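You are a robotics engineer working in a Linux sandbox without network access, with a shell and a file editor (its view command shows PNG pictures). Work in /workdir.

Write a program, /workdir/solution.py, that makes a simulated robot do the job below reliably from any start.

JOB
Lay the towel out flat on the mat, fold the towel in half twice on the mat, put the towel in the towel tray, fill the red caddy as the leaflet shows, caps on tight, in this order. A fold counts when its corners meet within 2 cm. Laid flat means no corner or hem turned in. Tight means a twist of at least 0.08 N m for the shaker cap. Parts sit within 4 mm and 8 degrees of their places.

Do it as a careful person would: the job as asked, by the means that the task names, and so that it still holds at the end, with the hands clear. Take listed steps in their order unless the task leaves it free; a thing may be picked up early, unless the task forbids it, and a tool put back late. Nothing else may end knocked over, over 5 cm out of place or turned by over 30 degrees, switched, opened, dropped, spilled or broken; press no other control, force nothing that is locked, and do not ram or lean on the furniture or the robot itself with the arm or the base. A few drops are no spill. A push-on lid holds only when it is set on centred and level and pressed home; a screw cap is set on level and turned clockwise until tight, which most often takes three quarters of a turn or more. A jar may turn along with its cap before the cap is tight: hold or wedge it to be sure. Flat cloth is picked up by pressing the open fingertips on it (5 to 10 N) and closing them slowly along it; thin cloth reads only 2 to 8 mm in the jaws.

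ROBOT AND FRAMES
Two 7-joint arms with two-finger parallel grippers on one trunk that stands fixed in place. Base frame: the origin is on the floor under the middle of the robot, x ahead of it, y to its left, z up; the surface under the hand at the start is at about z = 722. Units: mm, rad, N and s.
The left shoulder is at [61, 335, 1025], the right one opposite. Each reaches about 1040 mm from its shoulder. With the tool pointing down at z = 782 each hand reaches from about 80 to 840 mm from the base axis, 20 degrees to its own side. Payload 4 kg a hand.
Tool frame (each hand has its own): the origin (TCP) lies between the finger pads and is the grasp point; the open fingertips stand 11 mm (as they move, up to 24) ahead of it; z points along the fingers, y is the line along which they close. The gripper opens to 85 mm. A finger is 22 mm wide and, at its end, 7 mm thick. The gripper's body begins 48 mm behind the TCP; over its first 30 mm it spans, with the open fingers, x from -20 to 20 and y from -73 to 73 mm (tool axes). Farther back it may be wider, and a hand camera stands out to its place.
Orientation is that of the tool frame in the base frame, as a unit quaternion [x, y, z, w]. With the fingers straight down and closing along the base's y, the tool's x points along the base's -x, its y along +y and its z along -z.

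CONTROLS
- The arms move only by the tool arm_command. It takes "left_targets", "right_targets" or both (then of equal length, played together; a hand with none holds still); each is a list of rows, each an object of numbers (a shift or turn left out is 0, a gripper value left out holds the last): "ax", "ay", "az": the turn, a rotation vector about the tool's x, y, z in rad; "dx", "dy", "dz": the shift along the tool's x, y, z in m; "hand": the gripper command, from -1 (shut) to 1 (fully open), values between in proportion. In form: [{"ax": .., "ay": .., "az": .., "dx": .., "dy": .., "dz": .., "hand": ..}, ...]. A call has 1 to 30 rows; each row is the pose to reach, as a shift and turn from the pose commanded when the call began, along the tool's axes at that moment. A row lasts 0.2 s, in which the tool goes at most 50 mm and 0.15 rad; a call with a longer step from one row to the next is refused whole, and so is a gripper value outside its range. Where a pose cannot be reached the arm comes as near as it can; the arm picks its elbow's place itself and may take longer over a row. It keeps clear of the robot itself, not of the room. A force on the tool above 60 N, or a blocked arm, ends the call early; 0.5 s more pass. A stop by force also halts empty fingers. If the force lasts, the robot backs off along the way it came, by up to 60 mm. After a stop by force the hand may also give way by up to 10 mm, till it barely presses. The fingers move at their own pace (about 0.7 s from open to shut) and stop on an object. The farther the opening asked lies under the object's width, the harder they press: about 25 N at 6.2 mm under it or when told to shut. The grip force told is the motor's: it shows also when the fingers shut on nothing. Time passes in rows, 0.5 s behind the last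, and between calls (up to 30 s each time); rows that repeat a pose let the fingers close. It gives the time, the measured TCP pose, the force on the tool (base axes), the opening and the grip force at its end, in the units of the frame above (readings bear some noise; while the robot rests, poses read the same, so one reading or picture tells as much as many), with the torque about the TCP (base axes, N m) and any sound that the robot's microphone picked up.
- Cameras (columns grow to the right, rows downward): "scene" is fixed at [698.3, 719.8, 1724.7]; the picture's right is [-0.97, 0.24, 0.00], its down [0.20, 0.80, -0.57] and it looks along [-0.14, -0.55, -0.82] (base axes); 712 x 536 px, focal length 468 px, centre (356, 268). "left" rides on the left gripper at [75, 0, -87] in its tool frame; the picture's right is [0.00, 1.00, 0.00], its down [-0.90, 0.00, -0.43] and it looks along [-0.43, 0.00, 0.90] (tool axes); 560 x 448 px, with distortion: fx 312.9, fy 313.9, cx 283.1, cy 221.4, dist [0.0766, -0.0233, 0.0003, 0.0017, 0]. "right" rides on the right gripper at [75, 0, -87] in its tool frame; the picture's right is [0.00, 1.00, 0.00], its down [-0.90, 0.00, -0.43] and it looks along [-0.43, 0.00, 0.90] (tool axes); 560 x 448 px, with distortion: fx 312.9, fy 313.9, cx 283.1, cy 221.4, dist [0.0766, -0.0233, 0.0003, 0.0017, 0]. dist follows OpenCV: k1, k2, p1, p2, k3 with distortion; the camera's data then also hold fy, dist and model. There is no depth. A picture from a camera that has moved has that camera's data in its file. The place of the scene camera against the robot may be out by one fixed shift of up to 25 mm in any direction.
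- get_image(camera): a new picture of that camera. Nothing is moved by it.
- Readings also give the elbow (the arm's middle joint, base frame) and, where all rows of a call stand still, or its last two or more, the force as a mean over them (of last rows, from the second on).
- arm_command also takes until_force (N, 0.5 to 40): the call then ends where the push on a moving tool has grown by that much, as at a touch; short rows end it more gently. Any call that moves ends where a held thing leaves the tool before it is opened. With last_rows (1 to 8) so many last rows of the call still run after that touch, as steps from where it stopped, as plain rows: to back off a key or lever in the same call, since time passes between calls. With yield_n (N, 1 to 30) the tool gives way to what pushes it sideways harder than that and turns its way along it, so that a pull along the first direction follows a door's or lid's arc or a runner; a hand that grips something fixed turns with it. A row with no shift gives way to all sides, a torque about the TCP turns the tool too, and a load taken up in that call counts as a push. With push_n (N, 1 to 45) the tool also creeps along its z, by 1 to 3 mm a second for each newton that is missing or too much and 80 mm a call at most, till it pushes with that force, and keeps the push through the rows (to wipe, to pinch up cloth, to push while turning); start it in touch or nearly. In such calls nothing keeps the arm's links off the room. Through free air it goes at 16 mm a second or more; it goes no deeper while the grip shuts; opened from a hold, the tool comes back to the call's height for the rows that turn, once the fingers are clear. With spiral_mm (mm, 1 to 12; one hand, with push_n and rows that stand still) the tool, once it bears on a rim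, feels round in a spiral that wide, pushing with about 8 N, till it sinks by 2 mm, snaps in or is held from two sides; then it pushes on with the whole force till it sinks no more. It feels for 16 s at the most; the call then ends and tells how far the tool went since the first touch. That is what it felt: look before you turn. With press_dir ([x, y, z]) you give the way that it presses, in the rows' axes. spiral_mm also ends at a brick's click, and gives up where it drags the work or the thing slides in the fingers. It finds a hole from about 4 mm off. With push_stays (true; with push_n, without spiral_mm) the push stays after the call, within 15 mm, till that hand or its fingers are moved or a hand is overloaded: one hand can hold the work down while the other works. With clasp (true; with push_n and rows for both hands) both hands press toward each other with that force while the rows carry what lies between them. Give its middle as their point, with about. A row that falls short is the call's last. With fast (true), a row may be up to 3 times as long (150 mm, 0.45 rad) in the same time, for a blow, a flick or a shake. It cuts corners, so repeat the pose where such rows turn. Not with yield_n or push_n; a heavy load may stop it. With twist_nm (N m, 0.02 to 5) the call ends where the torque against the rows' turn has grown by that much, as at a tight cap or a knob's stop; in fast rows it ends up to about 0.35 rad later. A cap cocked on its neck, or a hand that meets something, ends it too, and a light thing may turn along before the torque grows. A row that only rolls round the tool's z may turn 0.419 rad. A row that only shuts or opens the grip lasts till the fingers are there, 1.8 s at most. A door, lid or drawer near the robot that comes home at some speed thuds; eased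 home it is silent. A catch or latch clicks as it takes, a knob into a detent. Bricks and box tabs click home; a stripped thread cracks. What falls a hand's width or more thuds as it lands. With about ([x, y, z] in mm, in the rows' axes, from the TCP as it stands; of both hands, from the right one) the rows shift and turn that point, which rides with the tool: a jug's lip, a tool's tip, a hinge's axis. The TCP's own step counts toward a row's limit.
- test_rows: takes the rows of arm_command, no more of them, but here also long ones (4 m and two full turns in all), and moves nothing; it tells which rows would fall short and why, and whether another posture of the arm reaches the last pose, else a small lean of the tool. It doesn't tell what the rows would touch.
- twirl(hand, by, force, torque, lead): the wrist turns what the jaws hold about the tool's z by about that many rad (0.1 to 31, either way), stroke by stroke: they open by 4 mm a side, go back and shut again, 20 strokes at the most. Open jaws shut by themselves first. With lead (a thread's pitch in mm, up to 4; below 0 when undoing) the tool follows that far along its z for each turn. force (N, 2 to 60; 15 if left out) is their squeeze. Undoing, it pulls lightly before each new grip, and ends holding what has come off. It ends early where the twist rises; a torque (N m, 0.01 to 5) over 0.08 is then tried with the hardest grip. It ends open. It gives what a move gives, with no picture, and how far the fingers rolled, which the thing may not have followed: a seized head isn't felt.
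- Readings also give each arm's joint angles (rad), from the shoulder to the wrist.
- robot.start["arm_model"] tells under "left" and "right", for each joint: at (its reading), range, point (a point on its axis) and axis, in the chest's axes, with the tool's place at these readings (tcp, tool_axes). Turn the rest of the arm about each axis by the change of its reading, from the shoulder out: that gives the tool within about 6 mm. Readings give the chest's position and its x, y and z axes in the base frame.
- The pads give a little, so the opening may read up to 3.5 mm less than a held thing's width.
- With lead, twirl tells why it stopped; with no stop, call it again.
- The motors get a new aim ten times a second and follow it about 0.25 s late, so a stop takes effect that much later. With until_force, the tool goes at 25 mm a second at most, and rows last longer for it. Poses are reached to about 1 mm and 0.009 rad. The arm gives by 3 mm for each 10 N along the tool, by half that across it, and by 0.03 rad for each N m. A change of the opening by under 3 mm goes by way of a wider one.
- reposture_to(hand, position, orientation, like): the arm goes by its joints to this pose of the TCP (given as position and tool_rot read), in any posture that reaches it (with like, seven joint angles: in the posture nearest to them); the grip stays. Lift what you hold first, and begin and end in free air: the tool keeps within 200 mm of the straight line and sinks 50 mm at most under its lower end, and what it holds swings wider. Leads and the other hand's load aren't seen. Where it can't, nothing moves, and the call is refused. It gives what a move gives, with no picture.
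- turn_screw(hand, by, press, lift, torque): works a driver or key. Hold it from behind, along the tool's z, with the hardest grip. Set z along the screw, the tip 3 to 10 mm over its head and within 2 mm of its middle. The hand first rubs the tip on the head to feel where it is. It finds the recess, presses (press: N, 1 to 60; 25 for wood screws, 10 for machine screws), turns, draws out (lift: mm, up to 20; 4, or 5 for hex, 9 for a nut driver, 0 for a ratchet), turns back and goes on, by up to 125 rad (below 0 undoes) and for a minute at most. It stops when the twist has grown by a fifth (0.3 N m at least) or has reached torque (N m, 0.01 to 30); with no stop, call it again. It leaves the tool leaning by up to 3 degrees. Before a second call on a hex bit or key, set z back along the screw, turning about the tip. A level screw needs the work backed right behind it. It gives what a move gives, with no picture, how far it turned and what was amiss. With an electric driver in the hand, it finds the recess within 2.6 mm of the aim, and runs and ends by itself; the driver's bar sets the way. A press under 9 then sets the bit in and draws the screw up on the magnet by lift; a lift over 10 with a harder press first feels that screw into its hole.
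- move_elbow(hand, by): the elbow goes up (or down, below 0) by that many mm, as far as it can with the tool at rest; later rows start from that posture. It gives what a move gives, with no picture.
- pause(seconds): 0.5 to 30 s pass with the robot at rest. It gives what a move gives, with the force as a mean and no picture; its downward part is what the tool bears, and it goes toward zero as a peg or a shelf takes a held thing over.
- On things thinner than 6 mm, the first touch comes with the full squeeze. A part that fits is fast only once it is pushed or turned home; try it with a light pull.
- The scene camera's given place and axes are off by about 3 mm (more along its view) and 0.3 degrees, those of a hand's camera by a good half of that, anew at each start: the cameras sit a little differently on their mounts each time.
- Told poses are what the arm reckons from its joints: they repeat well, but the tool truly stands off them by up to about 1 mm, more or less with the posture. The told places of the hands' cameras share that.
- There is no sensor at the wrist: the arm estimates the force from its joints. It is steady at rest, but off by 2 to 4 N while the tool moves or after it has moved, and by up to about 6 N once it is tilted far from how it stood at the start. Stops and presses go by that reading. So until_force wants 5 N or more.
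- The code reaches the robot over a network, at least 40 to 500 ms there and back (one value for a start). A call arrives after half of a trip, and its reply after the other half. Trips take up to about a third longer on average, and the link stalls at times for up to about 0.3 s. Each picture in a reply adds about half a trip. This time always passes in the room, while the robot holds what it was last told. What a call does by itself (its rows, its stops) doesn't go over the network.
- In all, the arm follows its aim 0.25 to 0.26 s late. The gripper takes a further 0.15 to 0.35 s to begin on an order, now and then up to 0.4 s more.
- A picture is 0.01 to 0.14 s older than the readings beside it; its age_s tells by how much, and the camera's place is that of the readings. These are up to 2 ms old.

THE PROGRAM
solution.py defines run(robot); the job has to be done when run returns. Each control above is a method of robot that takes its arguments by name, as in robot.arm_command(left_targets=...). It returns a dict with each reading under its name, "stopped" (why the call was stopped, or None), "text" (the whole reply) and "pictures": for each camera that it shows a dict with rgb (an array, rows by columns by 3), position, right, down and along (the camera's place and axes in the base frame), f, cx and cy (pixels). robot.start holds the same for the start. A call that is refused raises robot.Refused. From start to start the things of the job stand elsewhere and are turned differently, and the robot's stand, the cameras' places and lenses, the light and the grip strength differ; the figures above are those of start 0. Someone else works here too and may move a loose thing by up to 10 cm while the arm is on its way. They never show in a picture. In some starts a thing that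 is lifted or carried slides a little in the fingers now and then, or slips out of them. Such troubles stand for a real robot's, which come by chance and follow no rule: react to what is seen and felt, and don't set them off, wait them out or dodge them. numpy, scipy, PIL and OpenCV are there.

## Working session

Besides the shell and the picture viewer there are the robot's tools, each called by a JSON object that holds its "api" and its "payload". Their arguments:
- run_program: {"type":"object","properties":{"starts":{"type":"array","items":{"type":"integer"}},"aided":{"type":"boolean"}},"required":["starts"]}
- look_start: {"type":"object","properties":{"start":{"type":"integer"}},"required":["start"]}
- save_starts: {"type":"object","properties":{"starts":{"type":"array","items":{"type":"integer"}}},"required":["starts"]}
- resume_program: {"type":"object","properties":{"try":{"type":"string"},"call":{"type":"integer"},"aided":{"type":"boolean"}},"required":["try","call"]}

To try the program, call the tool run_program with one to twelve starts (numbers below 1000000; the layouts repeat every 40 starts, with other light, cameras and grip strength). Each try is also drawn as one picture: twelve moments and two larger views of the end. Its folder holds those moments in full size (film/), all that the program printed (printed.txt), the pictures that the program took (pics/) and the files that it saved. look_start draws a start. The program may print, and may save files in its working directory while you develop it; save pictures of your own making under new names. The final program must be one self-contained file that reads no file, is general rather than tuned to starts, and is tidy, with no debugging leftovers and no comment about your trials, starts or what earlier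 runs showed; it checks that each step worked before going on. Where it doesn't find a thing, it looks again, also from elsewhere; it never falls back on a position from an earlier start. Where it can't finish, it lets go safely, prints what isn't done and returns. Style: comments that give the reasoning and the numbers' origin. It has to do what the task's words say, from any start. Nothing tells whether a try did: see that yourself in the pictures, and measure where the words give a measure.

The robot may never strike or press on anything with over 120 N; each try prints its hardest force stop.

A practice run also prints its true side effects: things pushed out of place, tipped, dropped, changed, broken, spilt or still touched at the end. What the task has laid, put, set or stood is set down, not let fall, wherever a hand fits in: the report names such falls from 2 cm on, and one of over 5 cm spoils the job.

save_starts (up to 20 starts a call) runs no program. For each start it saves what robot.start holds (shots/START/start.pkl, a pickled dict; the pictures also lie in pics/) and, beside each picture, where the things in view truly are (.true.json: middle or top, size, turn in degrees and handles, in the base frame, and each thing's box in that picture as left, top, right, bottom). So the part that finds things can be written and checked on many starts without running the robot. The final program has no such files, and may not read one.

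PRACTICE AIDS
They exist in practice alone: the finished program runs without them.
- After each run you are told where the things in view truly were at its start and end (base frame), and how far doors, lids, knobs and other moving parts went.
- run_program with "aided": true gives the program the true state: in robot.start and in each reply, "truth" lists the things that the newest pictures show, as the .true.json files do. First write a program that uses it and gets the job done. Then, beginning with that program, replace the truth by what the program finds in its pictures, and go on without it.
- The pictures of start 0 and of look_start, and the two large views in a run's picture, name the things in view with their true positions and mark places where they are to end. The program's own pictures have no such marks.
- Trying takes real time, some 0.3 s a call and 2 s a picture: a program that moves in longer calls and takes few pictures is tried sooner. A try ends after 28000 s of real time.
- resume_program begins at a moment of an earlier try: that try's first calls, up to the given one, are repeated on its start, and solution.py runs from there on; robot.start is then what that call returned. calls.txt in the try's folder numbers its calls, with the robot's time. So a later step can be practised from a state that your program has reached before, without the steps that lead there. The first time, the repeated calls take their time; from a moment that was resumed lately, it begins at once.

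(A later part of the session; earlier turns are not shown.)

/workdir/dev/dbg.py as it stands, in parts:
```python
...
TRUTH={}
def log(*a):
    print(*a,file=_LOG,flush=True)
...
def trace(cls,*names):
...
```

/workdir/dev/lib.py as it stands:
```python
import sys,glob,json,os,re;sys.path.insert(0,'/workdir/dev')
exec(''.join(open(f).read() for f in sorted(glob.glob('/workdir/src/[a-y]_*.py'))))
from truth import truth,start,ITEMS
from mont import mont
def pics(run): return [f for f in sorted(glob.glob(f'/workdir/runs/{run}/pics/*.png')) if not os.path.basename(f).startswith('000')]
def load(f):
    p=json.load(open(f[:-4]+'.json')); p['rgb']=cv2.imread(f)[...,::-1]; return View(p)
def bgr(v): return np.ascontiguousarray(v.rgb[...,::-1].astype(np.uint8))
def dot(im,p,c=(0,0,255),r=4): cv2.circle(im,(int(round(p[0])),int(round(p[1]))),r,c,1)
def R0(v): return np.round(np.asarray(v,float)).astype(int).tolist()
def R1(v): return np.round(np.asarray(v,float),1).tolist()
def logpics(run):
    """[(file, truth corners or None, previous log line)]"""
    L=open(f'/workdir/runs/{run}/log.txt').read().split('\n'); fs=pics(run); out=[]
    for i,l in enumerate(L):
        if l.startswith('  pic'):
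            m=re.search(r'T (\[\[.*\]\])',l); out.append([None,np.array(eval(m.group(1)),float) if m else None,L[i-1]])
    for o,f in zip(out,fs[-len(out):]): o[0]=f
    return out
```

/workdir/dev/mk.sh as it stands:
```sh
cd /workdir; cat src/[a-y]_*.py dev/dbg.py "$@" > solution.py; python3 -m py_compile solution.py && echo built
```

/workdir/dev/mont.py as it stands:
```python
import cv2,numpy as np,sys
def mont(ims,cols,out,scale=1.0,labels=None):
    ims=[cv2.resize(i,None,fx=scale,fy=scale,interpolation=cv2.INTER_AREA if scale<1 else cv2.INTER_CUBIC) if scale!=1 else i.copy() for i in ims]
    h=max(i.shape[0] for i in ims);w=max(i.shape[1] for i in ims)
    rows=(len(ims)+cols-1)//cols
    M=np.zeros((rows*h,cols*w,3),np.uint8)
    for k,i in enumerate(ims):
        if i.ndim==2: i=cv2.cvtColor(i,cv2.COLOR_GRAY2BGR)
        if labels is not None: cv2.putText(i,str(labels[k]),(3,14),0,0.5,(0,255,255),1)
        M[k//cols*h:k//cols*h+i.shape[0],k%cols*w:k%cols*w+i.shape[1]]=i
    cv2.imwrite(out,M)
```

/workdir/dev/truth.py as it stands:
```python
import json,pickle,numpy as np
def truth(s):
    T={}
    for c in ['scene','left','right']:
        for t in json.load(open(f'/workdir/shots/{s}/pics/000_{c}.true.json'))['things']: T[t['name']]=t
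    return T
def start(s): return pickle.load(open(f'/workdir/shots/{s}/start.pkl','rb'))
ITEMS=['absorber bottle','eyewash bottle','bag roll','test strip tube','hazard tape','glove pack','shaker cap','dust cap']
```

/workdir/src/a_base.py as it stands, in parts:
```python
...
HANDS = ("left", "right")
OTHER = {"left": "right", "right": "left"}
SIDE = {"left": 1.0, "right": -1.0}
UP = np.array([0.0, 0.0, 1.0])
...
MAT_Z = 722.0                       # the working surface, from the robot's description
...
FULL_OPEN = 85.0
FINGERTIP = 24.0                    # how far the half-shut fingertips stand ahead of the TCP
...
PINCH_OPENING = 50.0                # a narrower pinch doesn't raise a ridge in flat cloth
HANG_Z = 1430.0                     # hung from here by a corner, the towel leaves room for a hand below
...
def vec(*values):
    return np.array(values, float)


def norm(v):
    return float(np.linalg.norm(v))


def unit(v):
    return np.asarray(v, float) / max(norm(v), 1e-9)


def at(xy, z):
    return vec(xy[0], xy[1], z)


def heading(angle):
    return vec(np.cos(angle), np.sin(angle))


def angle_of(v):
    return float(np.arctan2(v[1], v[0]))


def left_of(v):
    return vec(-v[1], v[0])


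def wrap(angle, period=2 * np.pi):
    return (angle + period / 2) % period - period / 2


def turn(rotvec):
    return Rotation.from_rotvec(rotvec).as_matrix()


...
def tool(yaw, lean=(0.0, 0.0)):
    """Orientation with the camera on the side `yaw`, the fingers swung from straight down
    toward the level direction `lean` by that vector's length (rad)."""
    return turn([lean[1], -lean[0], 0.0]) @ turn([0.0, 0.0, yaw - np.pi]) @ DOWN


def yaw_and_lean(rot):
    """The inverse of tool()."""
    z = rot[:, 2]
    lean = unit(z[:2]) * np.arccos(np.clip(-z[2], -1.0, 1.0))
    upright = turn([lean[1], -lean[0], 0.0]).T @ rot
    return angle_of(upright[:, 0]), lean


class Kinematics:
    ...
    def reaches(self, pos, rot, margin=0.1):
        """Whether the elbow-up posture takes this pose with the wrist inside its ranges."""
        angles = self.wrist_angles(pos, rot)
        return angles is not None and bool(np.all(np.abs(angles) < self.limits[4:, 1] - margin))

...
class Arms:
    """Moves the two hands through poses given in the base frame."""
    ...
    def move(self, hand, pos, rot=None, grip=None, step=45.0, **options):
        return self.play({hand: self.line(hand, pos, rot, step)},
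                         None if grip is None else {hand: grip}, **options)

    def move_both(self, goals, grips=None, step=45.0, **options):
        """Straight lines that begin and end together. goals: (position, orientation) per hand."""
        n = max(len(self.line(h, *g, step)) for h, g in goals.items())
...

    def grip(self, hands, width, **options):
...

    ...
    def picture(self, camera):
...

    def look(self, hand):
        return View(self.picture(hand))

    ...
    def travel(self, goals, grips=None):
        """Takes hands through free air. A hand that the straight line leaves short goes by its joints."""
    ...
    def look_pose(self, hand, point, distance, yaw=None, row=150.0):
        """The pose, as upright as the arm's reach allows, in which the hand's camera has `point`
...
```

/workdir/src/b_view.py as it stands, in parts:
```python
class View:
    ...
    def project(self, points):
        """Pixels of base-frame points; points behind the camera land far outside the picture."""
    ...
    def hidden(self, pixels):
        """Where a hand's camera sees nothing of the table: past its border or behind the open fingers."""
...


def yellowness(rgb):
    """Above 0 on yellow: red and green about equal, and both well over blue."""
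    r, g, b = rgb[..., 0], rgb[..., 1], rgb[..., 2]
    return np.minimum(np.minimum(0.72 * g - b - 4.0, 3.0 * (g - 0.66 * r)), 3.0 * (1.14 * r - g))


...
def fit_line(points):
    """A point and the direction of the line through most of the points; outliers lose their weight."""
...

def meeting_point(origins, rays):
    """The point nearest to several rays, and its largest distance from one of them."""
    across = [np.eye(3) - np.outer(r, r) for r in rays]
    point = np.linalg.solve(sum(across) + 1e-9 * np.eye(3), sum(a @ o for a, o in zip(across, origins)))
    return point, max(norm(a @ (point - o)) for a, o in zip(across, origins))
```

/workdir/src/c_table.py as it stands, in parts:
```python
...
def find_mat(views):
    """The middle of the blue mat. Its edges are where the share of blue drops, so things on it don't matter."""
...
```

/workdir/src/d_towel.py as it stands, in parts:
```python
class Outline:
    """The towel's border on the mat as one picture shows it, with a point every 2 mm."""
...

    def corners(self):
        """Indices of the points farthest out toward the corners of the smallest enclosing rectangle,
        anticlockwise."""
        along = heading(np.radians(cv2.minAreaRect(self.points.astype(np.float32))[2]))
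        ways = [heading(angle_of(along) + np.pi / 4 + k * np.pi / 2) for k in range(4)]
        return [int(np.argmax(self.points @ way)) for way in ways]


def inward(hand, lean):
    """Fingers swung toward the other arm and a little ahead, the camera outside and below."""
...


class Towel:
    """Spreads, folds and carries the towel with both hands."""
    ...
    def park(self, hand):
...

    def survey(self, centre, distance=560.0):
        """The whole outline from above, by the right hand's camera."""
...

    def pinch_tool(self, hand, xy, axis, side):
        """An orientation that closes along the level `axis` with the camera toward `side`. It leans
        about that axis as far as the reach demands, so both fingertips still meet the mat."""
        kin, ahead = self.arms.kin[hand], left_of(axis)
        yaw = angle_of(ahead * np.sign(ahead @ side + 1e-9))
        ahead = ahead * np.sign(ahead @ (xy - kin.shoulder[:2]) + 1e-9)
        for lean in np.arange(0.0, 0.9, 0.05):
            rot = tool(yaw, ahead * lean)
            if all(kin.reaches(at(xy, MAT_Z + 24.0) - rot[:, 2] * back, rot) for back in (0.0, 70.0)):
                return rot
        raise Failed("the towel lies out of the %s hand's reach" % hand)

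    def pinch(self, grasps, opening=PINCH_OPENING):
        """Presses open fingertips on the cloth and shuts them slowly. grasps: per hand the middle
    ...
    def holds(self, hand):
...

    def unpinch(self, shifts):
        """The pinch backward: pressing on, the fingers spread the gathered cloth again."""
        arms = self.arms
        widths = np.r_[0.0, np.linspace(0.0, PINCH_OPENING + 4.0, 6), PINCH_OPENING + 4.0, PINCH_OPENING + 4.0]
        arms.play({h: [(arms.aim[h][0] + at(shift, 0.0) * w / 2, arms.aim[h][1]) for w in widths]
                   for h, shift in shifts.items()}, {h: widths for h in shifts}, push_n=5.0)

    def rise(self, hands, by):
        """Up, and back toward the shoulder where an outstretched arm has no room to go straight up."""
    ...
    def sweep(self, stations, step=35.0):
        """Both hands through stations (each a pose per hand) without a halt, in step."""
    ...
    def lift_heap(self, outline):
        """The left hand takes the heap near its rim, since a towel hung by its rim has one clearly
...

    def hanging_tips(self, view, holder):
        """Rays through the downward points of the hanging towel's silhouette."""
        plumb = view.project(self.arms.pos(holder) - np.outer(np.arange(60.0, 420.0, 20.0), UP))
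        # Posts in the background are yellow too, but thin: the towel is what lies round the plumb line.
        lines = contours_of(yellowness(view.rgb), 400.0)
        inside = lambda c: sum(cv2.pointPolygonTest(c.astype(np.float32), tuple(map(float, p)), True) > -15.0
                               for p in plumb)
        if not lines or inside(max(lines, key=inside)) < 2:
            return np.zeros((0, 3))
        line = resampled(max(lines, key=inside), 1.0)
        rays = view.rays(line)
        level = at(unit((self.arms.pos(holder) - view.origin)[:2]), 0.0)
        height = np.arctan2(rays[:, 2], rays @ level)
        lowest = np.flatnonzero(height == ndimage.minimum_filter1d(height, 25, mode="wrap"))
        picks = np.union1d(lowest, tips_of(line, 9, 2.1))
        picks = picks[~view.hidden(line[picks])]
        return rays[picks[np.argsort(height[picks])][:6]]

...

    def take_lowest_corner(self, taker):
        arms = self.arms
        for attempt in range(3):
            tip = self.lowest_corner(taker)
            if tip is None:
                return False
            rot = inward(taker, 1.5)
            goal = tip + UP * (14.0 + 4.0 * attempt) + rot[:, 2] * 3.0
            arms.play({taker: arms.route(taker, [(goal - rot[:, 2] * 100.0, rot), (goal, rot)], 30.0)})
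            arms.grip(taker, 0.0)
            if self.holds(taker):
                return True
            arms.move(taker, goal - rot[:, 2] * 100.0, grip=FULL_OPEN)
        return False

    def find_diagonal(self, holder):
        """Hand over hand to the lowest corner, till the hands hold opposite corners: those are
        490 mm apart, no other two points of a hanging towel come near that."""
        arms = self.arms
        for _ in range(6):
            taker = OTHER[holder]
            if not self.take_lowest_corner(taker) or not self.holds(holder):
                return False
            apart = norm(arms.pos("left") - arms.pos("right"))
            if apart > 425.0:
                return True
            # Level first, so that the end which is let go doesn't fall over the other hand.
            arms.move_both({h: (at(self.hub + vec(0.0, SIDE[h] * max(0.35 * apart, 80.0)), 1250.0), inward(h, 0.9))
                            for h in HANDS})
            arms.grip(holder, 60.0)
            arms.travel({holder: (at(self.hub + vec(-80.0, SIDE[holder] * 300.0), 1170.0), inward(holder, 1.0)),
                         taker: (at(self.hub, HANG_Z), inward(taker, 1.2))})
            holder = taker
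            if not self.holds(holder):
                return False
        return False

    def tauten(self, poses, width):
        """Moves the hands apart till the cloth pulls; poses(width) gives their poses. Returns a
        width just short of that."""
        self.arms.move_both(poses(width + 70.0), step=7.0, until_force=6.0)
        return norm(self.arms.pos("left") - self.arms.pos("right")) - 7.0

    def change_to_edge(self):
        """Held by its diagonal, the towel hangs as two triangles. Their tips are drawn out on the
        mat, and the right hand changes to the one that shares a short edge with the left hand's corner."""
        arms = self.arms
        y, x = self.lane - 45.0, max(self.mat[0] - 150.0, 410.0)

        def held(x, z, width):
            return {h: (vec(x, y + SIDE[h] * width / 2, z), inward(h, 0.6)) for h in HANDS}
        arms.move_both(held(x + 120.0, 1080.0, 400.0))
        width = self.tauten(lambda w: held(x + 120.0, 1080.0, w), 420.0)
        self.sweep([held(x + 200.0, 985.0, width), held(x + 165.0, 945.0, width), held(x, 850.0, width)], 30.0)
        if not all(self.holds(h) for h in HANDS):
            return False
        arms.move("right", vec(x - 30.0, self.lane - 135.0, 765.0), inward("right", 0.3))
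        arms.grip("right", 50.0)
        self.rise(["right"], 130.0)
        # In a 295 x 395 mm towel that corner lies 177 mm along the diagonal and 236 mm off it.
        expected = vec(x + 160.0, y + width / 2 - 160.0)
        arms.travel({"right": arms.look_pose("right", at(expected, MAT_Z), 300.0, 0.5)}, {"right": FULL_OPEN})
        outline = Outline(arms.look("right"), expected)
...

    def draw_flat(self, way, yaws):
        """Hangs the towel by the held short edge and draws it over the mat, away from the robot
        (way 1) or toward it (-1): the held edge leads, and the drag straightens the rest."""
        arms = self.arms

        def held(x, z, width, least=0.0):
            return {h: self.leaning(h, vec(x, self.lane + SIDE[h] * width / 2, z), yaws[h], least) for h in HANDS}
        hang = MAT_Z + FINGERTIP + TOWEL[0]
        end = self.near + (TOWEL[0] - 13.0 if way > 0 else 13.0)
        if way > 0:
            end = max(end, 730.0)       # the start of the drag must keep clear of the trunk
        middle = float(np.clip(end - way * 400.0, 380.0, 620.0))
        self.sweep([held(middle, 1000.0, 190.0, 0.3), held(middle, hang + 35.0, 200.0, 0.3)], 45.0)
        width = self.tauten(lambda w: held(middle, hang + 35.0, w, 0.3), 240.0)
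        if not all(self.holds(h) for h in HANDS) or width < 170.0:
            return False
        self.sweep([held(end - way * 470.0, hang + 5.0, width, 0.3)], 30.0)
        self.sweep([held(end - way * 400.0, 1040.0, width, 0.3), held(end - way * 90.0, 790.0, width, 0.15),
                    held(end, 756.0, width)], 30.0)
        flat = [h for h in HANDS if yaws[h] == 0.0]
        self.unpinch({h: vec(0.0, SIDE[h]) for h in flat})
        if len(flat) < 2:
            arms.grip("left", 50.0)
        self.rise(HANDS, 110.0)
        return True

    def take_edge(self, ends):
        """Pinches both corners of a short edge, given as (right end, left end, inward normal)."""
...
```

View /workdir/dev/a.png

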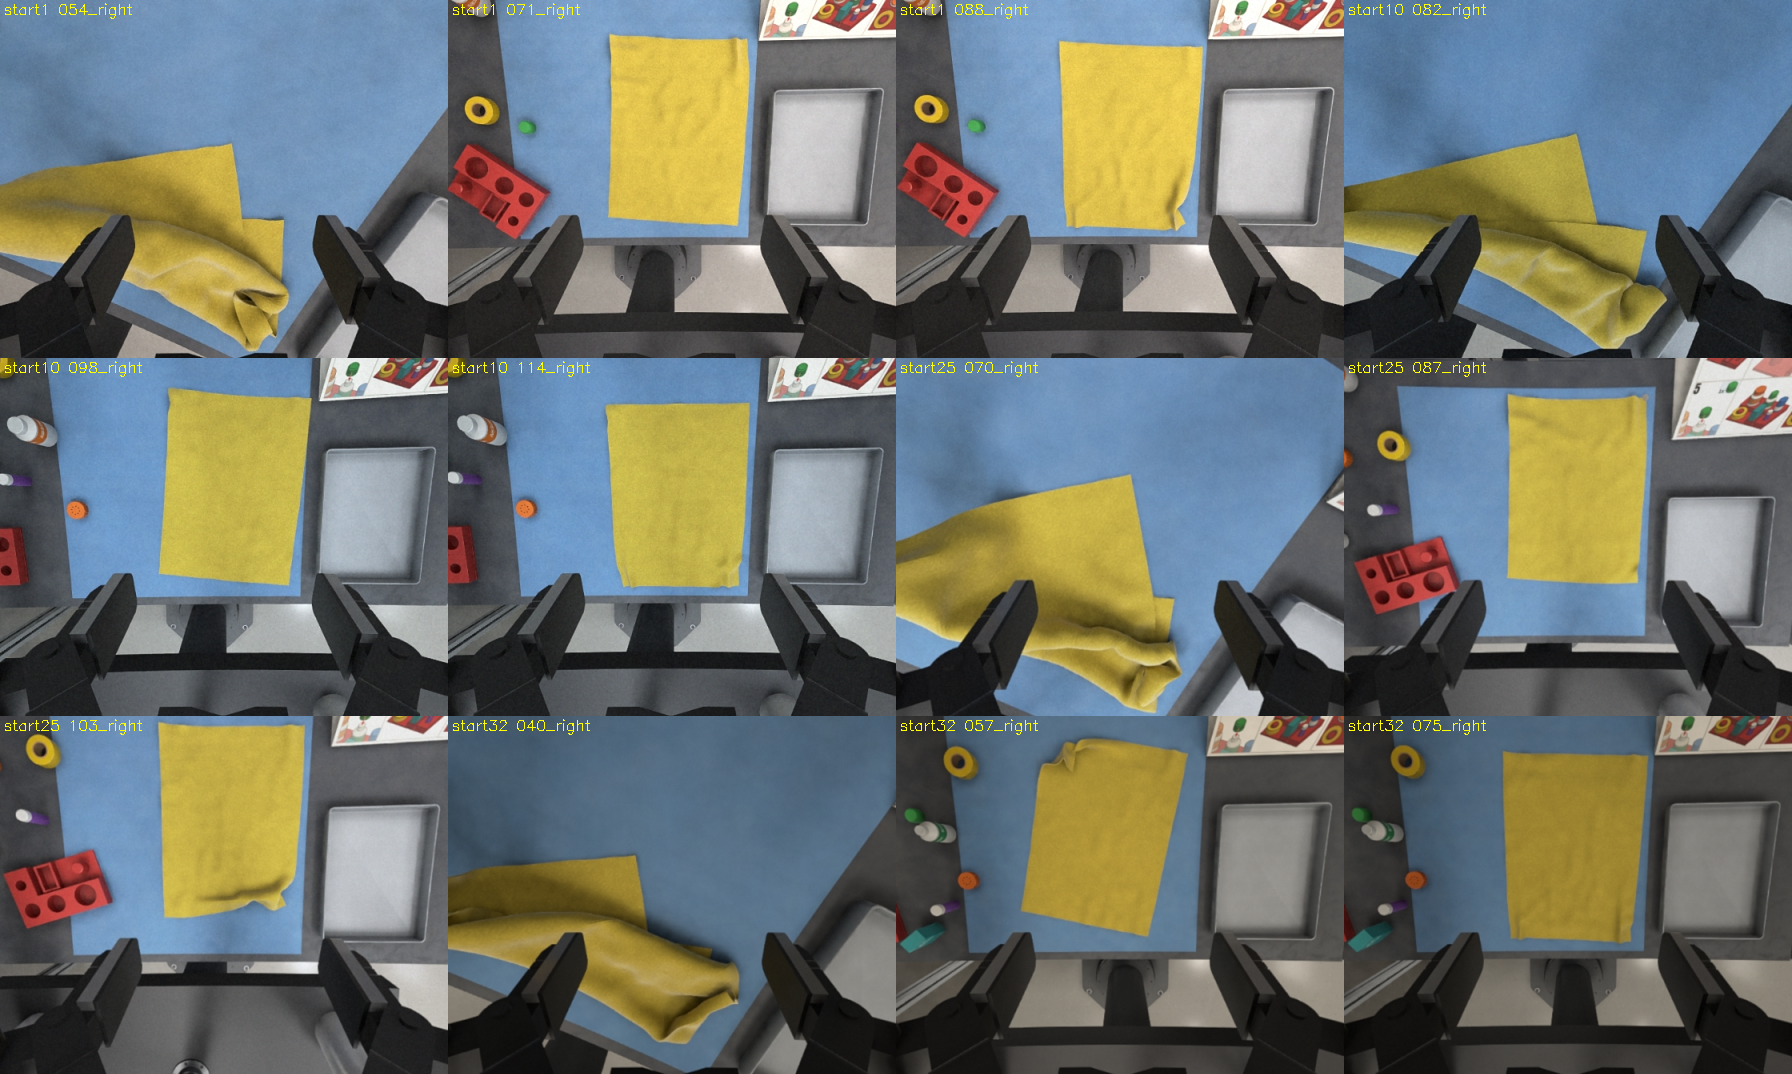

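```bash
cd /workdir && python3 - <<'E'
p='/workdir/src/b_view.py'; s=open(p).read()
s=s.replace('''    """Above 0 on yellow: red and green about equal, and both well over blue."""
    r, g, b = rgb[..., 0], rgb[..., 1], rgb[..., 2]
    return np.minimum(np.minimum(0.72 * g - b - 4.0, 3.0 * (g - 0.66 * r)), 3.0 * (1.14 * r - g))
''','''    """Above 0 on yellow: red and green about equal, and both well over blue. Overexposed yellow pales."""
    r, g, b = rgb[..., 0], rgb[..., 1], rgb[..., 2]
    over_blue = 0.76 * g + 0.8 * np.maximum(g - 215.0, 0.0) - b - 4.0
    return np.minimum(np.minimum(over_blue, 3.0 * (g - 0.66 * r)), 3.0 * (1.16 * r - g))
''')
i=s.index('def meeting_point'); s=s[:i].rstrip()+'\n'
s+='''

def crossing(a, b):
    """Where two lines, each a point and a direction, cross."""
    return a[0] + a[1] * ((b[0] - a[0]) @ left_of(b[1])) / (a[1] @ left_of(b[1]))


def carve(views, points):
    """Those points that no picture shows beside the towel and all but one show on it. Far things
    that are yellow too shift between the pictures, and so drop out."""
    seen = np.zeros(len(points), int)
    for view in views:
        mask = cv2.dilate((yellowness(cv2.GaussianBlur(view.rgb, (0, 0), 0.8)) > 0).astype(np.uint8), np.ones((3, 3)))
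        pixels = view.project(points)
        u, v = (np.clip(np.round(pixels[:, i]).astype(int), 0, n - 1) for i, n in ((0, view.width), (1, view.height)))
        on = (mask[v, u] > 0) & (np.abs(pixels - np.c_[u, v]).max(1) < 1.0)
        keep = on | view.hidden(pixels)
        points, seen = points[keep], (seen + on)[keep]
    return points[seen >= max(len(views) - 1, min(len(views), 2))]


def grid(low, high, step):
    return np.stack(np.meshgrid(*(np.arange(a, b, step) for a, b in zip(low, high)), indexing="ij"), -1).reshape(-1, len(low))
'''
open(p,'w').write(s)
p='/workdir/src/d_towel.py'; s=open(p).read()
i=s.index('    def hanging_tips'); j=s.index('    def take_lowest_corner')
s=s[:i]+'''    def lowest_point(self, views):
        """The towel's point that is lowest as seen from the line between the cameras: all pictures
        show that same point, so its place is sharp."""
        origin = views[0].origin
        level = at(unit(self.hub - origin[:2]), 0.0)
        elevation = lambda p: (p[:, 2] - origin[2]) / ((p - origin) @ level)
        points = carve(views, grid(at(self.hub - 150.0, HANG_Z - 540.0), at(self.hub + 150.0, HANG_Z - 100.0), 4.0))
        if len(points) < 200:
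            return None
        # Specks that hang free of the towel aren't part of it.
        cells = np.round((points - points.min(0)) / 4.0).astype(int)
        solid = np.zeros(cells.max(0) + 1, bool)
        solid[tuple(cells.T)] = True
        labels = ndimage.label(ndimage.binary_dilation(solid), np.ones((3, 3, 3)))[0][tuple(cells.T)]
        points = points[labels == np.argmax(np.bincount(labels))]
        rough = points[np.argmin(elevation(points))]
        points = carve(views, grid(rough - 21.0, rough + 21.0, 1.5))
        points = points[elevation(points) < elevation(points).min() + 0.008]
        return np.median(points, axis=0)

    def lowest_corner(self, taker, guess):
        """Three pictures from side by side, with the camera a little under the corner."""
        arms, rot = self.arms, inward(taker, 1.5)
        camera_z = guess - 35.0
        for _ in range(3):
            views = []
            for side in (0.0, -70.0, 70.0):
                pos = at(self.hub, camera_z + 69.0) - rot[:, 2] * 190.0 + rot[:, 1] * side
                arms.travel({taker: (pos, rot)}, {taker: FULL_OPEN})
                views.append(arms.look(taker))
            tip = self.lowest_point(views)
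            if tip is None:
                return None
            if -25.0 < tip[2] - camera_z < 85.0:
                break
            camera_z = max(tip[2] - (30.0 if tip[2] > camera_z else 70.0), 900.0)
        return tip

'''+s[j:]
s=s.replace('''    def take_lowest_corner(self, taker):
        arms = self.arms
        for attempt in range(3):
            tip = self.lowest_corner(taker)
            if tip is None:
                return False
''','''    def take_lowest_corner(self, taker, guess):
        arms = self.arms
        for attempt in range(3):
            tip = self.lowest_corner(taker, guess)
            if tip is None:
                return False
            guess = tip[2]
''')
i=s.index('    def find_diagonal'); j=s.index('    def change_to_edge')
s=s[:i]+'''    def find_diagonal(self, holder):
        """Hand over hand to the lowest corner, till the hands hold opposite corners. Those are 500 mm
        apart and the long edge is only 400, so the taut length tells. Returns it, or None."""
        arms, guess = self.arms, HANG_Z - 340.0

        def level(width):
            return {h: (at(self.hub + vec(-40.0, SIDE[h] * width / 2), 1220.0), inward(h, 0.8)) for h in HANDS}
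        for _ in range(6):
            taker = OTHER[holder]
            if not self.take_lowest_corner(taker, guess) or not self.holds(holder):
                return None
            apart = norm(arms.pos("left") - arms.pos("right"))
            # Level first, so that an end which is let go doesn't fall over the other hand.
            arms.move_both(level(max(apart - 15.0, 160.0)))
            if apart > 365.0:
                width = self.tauten(level, 520.0)
                if all(self.holds(h) for h in HANDS) and width > 440.0:
                    return width
            if not self.holds(taker):
                taker, holder = holder, taker
            arms.move_both(level(max(0.6 * apart, 160.0)))
            arms.grip(holder, 60.0)
            arms.travel({holder: (at(self.hub + vec(-60.0, SIDE[holder] * 280.0), 1120.0), inward(holder, 1.2)),
                         taker: (at(self.hub, HANG_Z), inward(taker, 1.2))})
            holder, guess = taker, HANG_Z - 425.0
            if not self.holds(holder):
                return None
        return None

    def tauten(self, poses, most):
        """Moves the hands apart till the cloth pulls; poses(width) gives their poses. Returns a
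        width just short of that."""
        self.arms.move_both(poses(most), step=7.0, until_force=6.0)
        return norm(self.arms.pos("left") - self.arms.pos("right")) - 7.0

'''+s[j:]
s=s.replace('def change_to_edge(self):','def change_to_edge(self, width):')
s=s.replace('''        arms.move_both(held(x + 120.0, 1080.0, 400.0))
        width = self.tauten(lambda w: held(x + 120.0, 1080.0, w), 420.0)
        self.sweep([held(x + 200.0, 985.0, width), held(x + 165.0, 945.0, width), held(x, 850.0, width)], 30.0)
''','''        self.sweep([held(x + 200.0, 1000.0, width)], 45.0)
        self.sweep([held(x + 165.0, 945.0, width), held(x, 850.0, width)], 30.0)
''')
s=s.replace('def draw_flat(self, way, yaws):','def draw_flat(self, way, yaws, width):')
s=s.replace('''        self.sweep([held(middle, 1000.0, 190.0, 0.3), held(middle, hang + 35.0, 200.0, 0.3)], 45.0)
        width = self.tauten(lambda w: held(middle, hang + 35.0, w, 0.3), 240.0)
        if not all(self.holds(h) for h in HANDS) or width < 170.0:
''','''        self.sweep([held(middle, 1000.0, width - 12.0, 0.3), held(middle, hang + 35.0, width - 12.0, 0.3)], 45.0)
        width = self.tauten(lambda w: held(middle, hang + 35.0, w, 0.3), 310.0)
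        if not all(self.holds(h) for h in HANDS):
''')
s=s.replace("held(end, 756.0, width)], 30.0)","held(end - way * 12.0, 756.0, width), held(end, MAT_Z + FINGERTIP + 3.0, width)], 30.0)")
s=s.replace("widths = np.r_[0.0, np.linspace(0.0, PINCH_OPENING + 4.0, 6), PINCH_OPENING + 4.0, PINCH_OPENING + 4.0]","widths = np.r_[0.0, 0.0, 0.0, np.linspace(0.0, opening + 4.0, 6), opening + 4.0, opening + 4.0]")
s=s.replace("def unpinch(self, shifts):","def unpinch(self, shifts, opening=PINCH_OPENING):")
s=s.replace('''    def corners(self):''','''    def quad(self):
        """The corners, anticlockwise, at which the lines along the four sides cross."""
        marks, count = self.corners(), len(self.points)
        lines = []
        for a, b in zip(marks, np.roll(marks, -1)):
            steps = np.arange(a + 6, a + max((b - a) % count - 6, 12)) % count
            lines.append(fit_line(self.points[steps]))
        return np.array([crossing(lines[k - 1], lines[k]) for k in range(4)])

    def corners(self):''')
s+='''
    # Folding.

    def edge_middle(self, view, a, b):
        """The middle of the edge from a to b (anticlockwise), measured anew, and the edge's length."""
        outline = Outline(view, (a + b) / 2)
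        points = outline.points[~outline.cut]
        along = unit(b - a)
        s, t = (points - a) @ along, (points - a) @ left_of(along)
        edge = points[(np.abs(t) < 20.0) & (s > 20.0) & (s < norm(b - a) - 20.0)]
        origin, way = fit_line(edge)
        along = way * np.sign(way @ along)
        s, t = (points - origin) @ along, (points - origin) @ left_of(along)
        band = (t > 6.0) & (t < 45.0)
        ends = [np.median(s[band & (np.abs(s - (p - origin) @ along) < 25.0)]) for p in (a, b)]
        middle = np.mean(ends)
        return origin + along * middle + left_of(along) * np.median(t[(np.abs(s - middle) < 35.0) & (np.abs(t) < 20.0)]), ends[1] - ends[0]

    def lift_middle(self, edges, opening=PINCH_OPENING):
        """Each hand pinches the middle of its edge (two corners, anticlockwise), which raises the fold
        line as a ridge. Lifted, the two halves hang side by side and their corners meet by themselves."""
        arms = self.arms
        outward = {h: -left_of(unit(b - a)) for h, (a, b) in edges.items()}
        arms.travel({h: arms.look_pose(h, at((a + b) / 2, MAT_Z), max(0.75 * norm(b - a), 250.0), angle_of(outward[h]), 130.0)
                     for h, (a, b) in edges.items()}, {h: FULL_OPEN for h in HANDS})
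        middles = {h: self.edge_middle(arms.look(h), *edges[h])[0] for h in HANDS}
        line = unit(middles["left"] - middles["right"])
        grasps = {}
        for h in HANDS:
            xy = middles[h] - SIDE[h] * line * 14.0
            grasps[h] = (xy, self.pinch_tool(h, xy, left_of(line), SIDE[h] * line,
                                             0.25 if norm(middles["left"] - middles["right"]) < 230.0 else 0.0), vec(0.0, 0.0))
        return len(self.pinch(grasps, opening)) == 2

    def lay_down(self, hands, end, way, hang, lean, floor=MAT_Z, drag=45.0):
        """Lifts what the hands hold till it hangs `hang` mm long, and lays it down traveling along `way`
        so that the held edge comes to lie at `end`."""
        arms = self.arms
        start = {h: arms.aim[h] for h in hands}
        centre = np.mean([(p + r[:, 2] * FINGERTIP)[:2] for p, r in start.values()], axis=0)
        offsets = {h: (p + r[:, 2] * FINGERTIP)[:2] - centre for h, (p, r) in start.items()}
        spin = self.spin

        def station(xy, z, share, tilt):
            poses = {}
            for h, (_, rot) in start.items():
                yaw, own = yaw_and_lean(rot)
                about = turn(UP * spin * share)[:2, :2]
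                tip = at(xy + about @ (offsets[h] + unit(offsets[h]) * 1.5), z)
                outward = unit((tip - arms.kin[h].shoulder)[:2])
                splay = -unit(about @ offsets[h]) * (0.25 if norm(offsets[h]) < 100.0 else 0.0)
                for more in sorted(np.arange(-0.7, 1.0, 0.05), key=abs):
                    rot = tool(yaw + spin * share, splay - way * tilt + outward * more)
                    if arms.kin[h].reaches(tip - rot[:, 2] * FINGERTIP, rot):
                        break
                poses[h] = (tip - rot[:, 2] * FINGERTIP, rot)
            return poses
        top = max(floor, MAT_Z) + hang + 10.0
        self.sweep([station(centre, top + 10.0, 0.0, 0.0)], 30.0)
        self.hook('hanging')
        first = end - way * (hang + drag)
        self.sweep([station((centre + first) / 2, top + 30.0, 0.5, 0.0), station(first, top + 15.0, 1.0, 0.0)], 35.0)
        self.sweep([station(first + way * 10.0, top - 10.0, 1.0, 0.0), station(first + way * 50.0, top - 55.0, 1.0, 0.0),
                    station(end - way * 70.0, floor + 45.0, 1.0, 0.7 * lean), station(end - way * 15.0, floor + 16.0, 1.0, lean)], 25.0)
        self.hook('laid')
'''
s=s.replace("def pinch_tool(self, hand, xy, axis, side):","def pinch_tool(self, hand, xy, axis, side, splay=0.0):")
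s=s.replace("            rot = tool(yaw, ahead * lean)\n","            rot = tool(yaw, ahead * lean - heading(yaw) * splay)\n")
open(p,'w').write(s)
E
cat > dev/e10.py <<'E'
trace(Towel,'lift_heap','lowest_corner','find_diagonal','tauten','change_to_edge','draw_flat','take_edge','edge_middle','lift_middle')
def hook(self,what):
    log('@',what)
    for h in (HANDS if what=='laid' else ['right']): self.arms.picture(h)
Towel.hook=hook
def own(): return np.array(TRUTH['towel']['own_corners'])
def pairs(name):
    C=own(); d=[round(norm(C[i,:2]-C[j,:2])) for i in range(4) for j in range(i)]
    log('R',name,sorted(d),'open',TRUTH['towel']['lies_open'],'top',TRUTH['towel']['top_z'],R0(C-C[0]*[1,1,0]))
def flatness(o):
    Q=o.quad(); gaps=[np.linalg.norm(o.points-q,axis=1).min() for q in Q]; sides=np.linalg.norm(Q-np.roll(Q,1,0),axis=1)
    log('R flat',R0(gaps),R0(sides),round(o.area/120000,3),TRUTH['towel']['lies_open'],TRUTH['towel']['top_z'])
    return max(gaps)<10 and sorted(sides)[0]>283 and sorted(sides)[2]>385
def side_of(Q,way):
    k=max(range(4),key=lambda k:-left_of(unit(Q[(k+1)%4]-Q[k]))@way); return Q[k],Q[(k+1)%4]
def edge_of(o,way):
    C=o.points[o.corners()]
    i=np.argsort(-way*C[:,0])[:2]; r,l=C[i][np.argsort(C[i,1])]
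    return r,l,left_of(unit(l-r))*way
def release(T,hands,w=30):
    A=T.arms; A.grip(hands,w); A.move_both({h:(A.aim[h][0]-A.aim[h][1][:,2]*35+UP*35,A.aim[h][1]) for h in hands}); T.rise(hands,70)
def spin_to(T,angle): T.spin=wrap(angle-angle_of(T.arms.aim['left'][0]-T.arms.aim['right'][0]))
def flatten(robot):
    A=Arms(robot); views=[]
    for x in (420,720):
        A.travel({'left':A.look_pose('left',vec(x,330,MAT_Z),540,0.0),'right':A.look_pose('right',vec(x,-170,MAT_Z),540,0.0)})
        views+=[A.look(h) for h in HANDS]
    mat=find_mat(views)
    T=Towel(A,mat)
    o=Outline(views[2],z=735.0)
    A.travel({'left':A.look_pose('left',at(o.middle,735),420),'right':T.park('right')})
    o=Outline(A.look('left'),z=735.0)
    if not T.lift_heap(o): return
    w=T.find_diagonal('left')
    if not w or not T.change_to_edge(w): return
    if not T.draw_flat(1,{'left':1.4,'right':0.0},190): return
    way=-1
    for k in range(3):
        o=T.survey(vec(max(T.near+197,545),T.lane))
        if flatness(o) or k==2: return T,o
        if not T.take_edge(edge_of(o,way)): return
        if not T.draw_flat(way,{'left':0.0,'right':0.0},norm(A.pos('left')-A.pos('right'))): return
        way=-way
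X,Y=vec(1,0),vec(0,1)
def run(robot):
    r=flatten(robot)
    if not r: return
    T,o=r; A=T.arms; Q=o.quad()
    variant=int(robot.start['pictures']['scene']['position'][0])%2; log('R variant',variant)
    if variant==0:
        if not T.lift_middle({'left':side_of(Q,Y),'right':side_of(Q,-Y)}): return
        spin_to(T,np.pi/2); T.lay_down(HANDS,vec(520,T.lane),-X,200,0.6); release(T,HANDS)
        Q=T.survey(vec(620,T.lane),450).quad(); pairs('fold1')
        if not T.lift_middle({'left':side_of(Q,-X),'right':side_of(Q,X)},60): return
        spin_to(T,np.pi/2); T.lay_down(HANDS,vec(520,T.lane),-X,150,0.6); release(T,HANDS)
        Q=T.survey(vec(600,T.lane),400).quad(); pairs('fold2')
        a,b=side_of(Q,Y); out=Y; T.spin=np.pi/2; side=-Y
    else:
        if not T.lift_middle({'left':side_of(Q,-X),'right':side_of(Q,X)}): return
        spin_to(T,np.pi); T.lay_down(HANDS,vec(T.near+210,T.lane+60),Y,150,0.0); release(T,HANDS)
        Q=T.survey(vec(T.near+210,T.lane)).quad(); pairs('fold1')
        if not T.lift_middle({'left':side_of(Q,Y),'right':side_of(Q,-Y)},60): return
        spin_to(T,np.pi/2); T.lay_down(HANDS,vec(520,T.lane),-X,200,0.6); release(T,HANDS)
        Q=T.survey(vec(620,T.lane),400).quad(); pairs('fold2')
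        a,b=side_of(Q,-X); side=X
    u=unit(b-a); xy=(a+b)/2+left_of(u)*16
    rot=T.pinch_tool('right',xy,u,side); T.spin=wrap(-yaw_and_lean(rot)[0])
    A.travel({'right':(at(xy,900),rot)})
    if not T.pinch({'right':(xy,rot,vec(0,0))},75): return
    tray=T.mat+vec(-90,-395)
    T.lay_down(['right'],tray-X*100,-X,205,0.0,floor=726,drag=20)
    A.move('right',A.aim['right'][0]-UP*6); T.unpinch({'right':vec(0,0)},75); T.rise(['right'],100)
    T.survey(tray,400); pairs('tray')
E
bash dev/mk.sh dev/e10.py; cat > dev/t1.py <<'E'
from lib import *
import time
t=Towel.__new__(Towel); errs=[]
for d in sorted(glob.glob('/workdir/runs/017_*')):
    P=logpics(d.split('/')[-1]); cy=truth(int(d.split('start')[-1]))['mat']['top'][1]; t.hub=vec(590,cy-92)
    P=[p for p in P if p[1] is not None and p[1][:,2].min()>900]
    V=[load(p[0]) for p in P]; k=0; o=[]
    while k+2<len(V):
        if np.ptp([v.origin[2] for v in V[k:k+3]])<6 and P[k][0][-8:]==P[k+2][0][-8:]:
            t0=time.time(); tip=t.lowest_point([V[k+1],V[k],V[k+2]]); T=P[k][1]; 
            if tip is None: o.append(None)
            else:
                i=np.argmin(np.linalg.norm(T-tip,axis=1)); o.append((int(norm(T[i]-tip)),int(T[i,2]-T[:,2].min()),int(tip[2]-V[k].origin[2])))
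            k+=3
        else: k+=1
    print(d[-8:],o,round(time.time()-t0,2))
E
python3 dev/t1.py
```

```text
built
7_start0 [(4, 0, 76), (31, 0, 85), (28, 0, 91), (20, 0, 86)] 0.13
7_start1 [(3, 0, -8), (4, 0, 77)] 0.13
_start10 [(15, 0, -50), (4, 0, 84), (13, 0, 66), (56, 0, 98)] 0.13
_start16 [(5, 0, 23), (3, 0, 28), (4, 0, 27), (5, 0, 28)] 0.12
_start18 [(6, 0, 36), (6, 0, 35)] 0.13
_start20 [(1, 0, 30), (10, 0, 27), (4, 0, 25)] 0.12
_start21 [(3, 0, 36), (70, 0, 124), (68, 0, 124), (71, 0, 124)] 0.11
_start25 [(5, 0, -12), (14, 0, 26), (28, 0, 55)] 0.13
_start32 [(3, 0, 44)] 0.13
_start33 [(4, 0, 49), (13, 0, 87), (3, 0, 7), (3, 0, 34), (10, 0, 82), (11, 0, 79), (8, 0, 15)] 0.13
_start36 [(11, 0, 17), (7, 0, 17)] 0.12
7_start7 [(2, 0, 21), (34, 0, 95), (2, 0, 6), (10, 0, 31), (2, 0, 30), (2, 0, 44), (1, 0, 43), (7, 0, 42), (5, 0, 44), (9, 0, 44), (2, 0, 42), (3, 0, 42)] 0.13
```

```bash
cd /workdir && python3 - <<'E'
p='/workdir/src/d_towel.py'; s=open(p).read()
s=s.replace("camera_z = guess - 35.0","camera_z = guess - 12.0").replace("if -25.0 < tip[2] - camera_z < 85.0:","if -30.0 < tip[2] - camera_z < 45.0:").replace("camera_z = max(tip[2] - (30.0 if tip[2] > camera_z else 70.0), 900.0)","camera_z = max(tip[2] - (20.0 if tip[2] > camera_z else 40.0), 900.0)")
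s=s.replace("holder, guess = taker, HANG_Z - 425.0","holder, guess = taker, HANG_Z - 418.0").replace("HANG_Z - 340.0","HANG_Z - 335.0")
open(p,'w').write(s)
E
bash dev/mk.sh dev/e10.py; cat > dev/sum.sh <<'E'
cd /workdir; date; n=${2:-$(ls runs | tail -1 | cut -d_ -f1)}; for d in runs/${n}_*; do echo "== ${d#runs/} $(grep -o '^  \[[0-9|]*\]' $d/log.txt | tail -1) $(grep -c reposture $d/log.txt)rp $(grep -c 'out of reach' $d/log.txt)oor"; grep -E "${1:-^R}" $d/log.txt | cut -c1-150 | sed 's/, /,/g'; done
E
python3 - <<'E'
from dev.lib import *
print([(s,int(start(s)['pictures']['scene']['position'][0])%2) for s in (0,1,7,10,16,18,20,21,25,32,33,36,22,31,13,30)])
E
```

```text
built
[(0, 0), (1, 0), (7, 0), (10, 1), (16, 1), (18, 1), (20, 0), (21, 1), (25, 1), (32, 1), (33, 1), (36, 1), (22, 0), (31, 0), (13, 0), (30, 0)]
```

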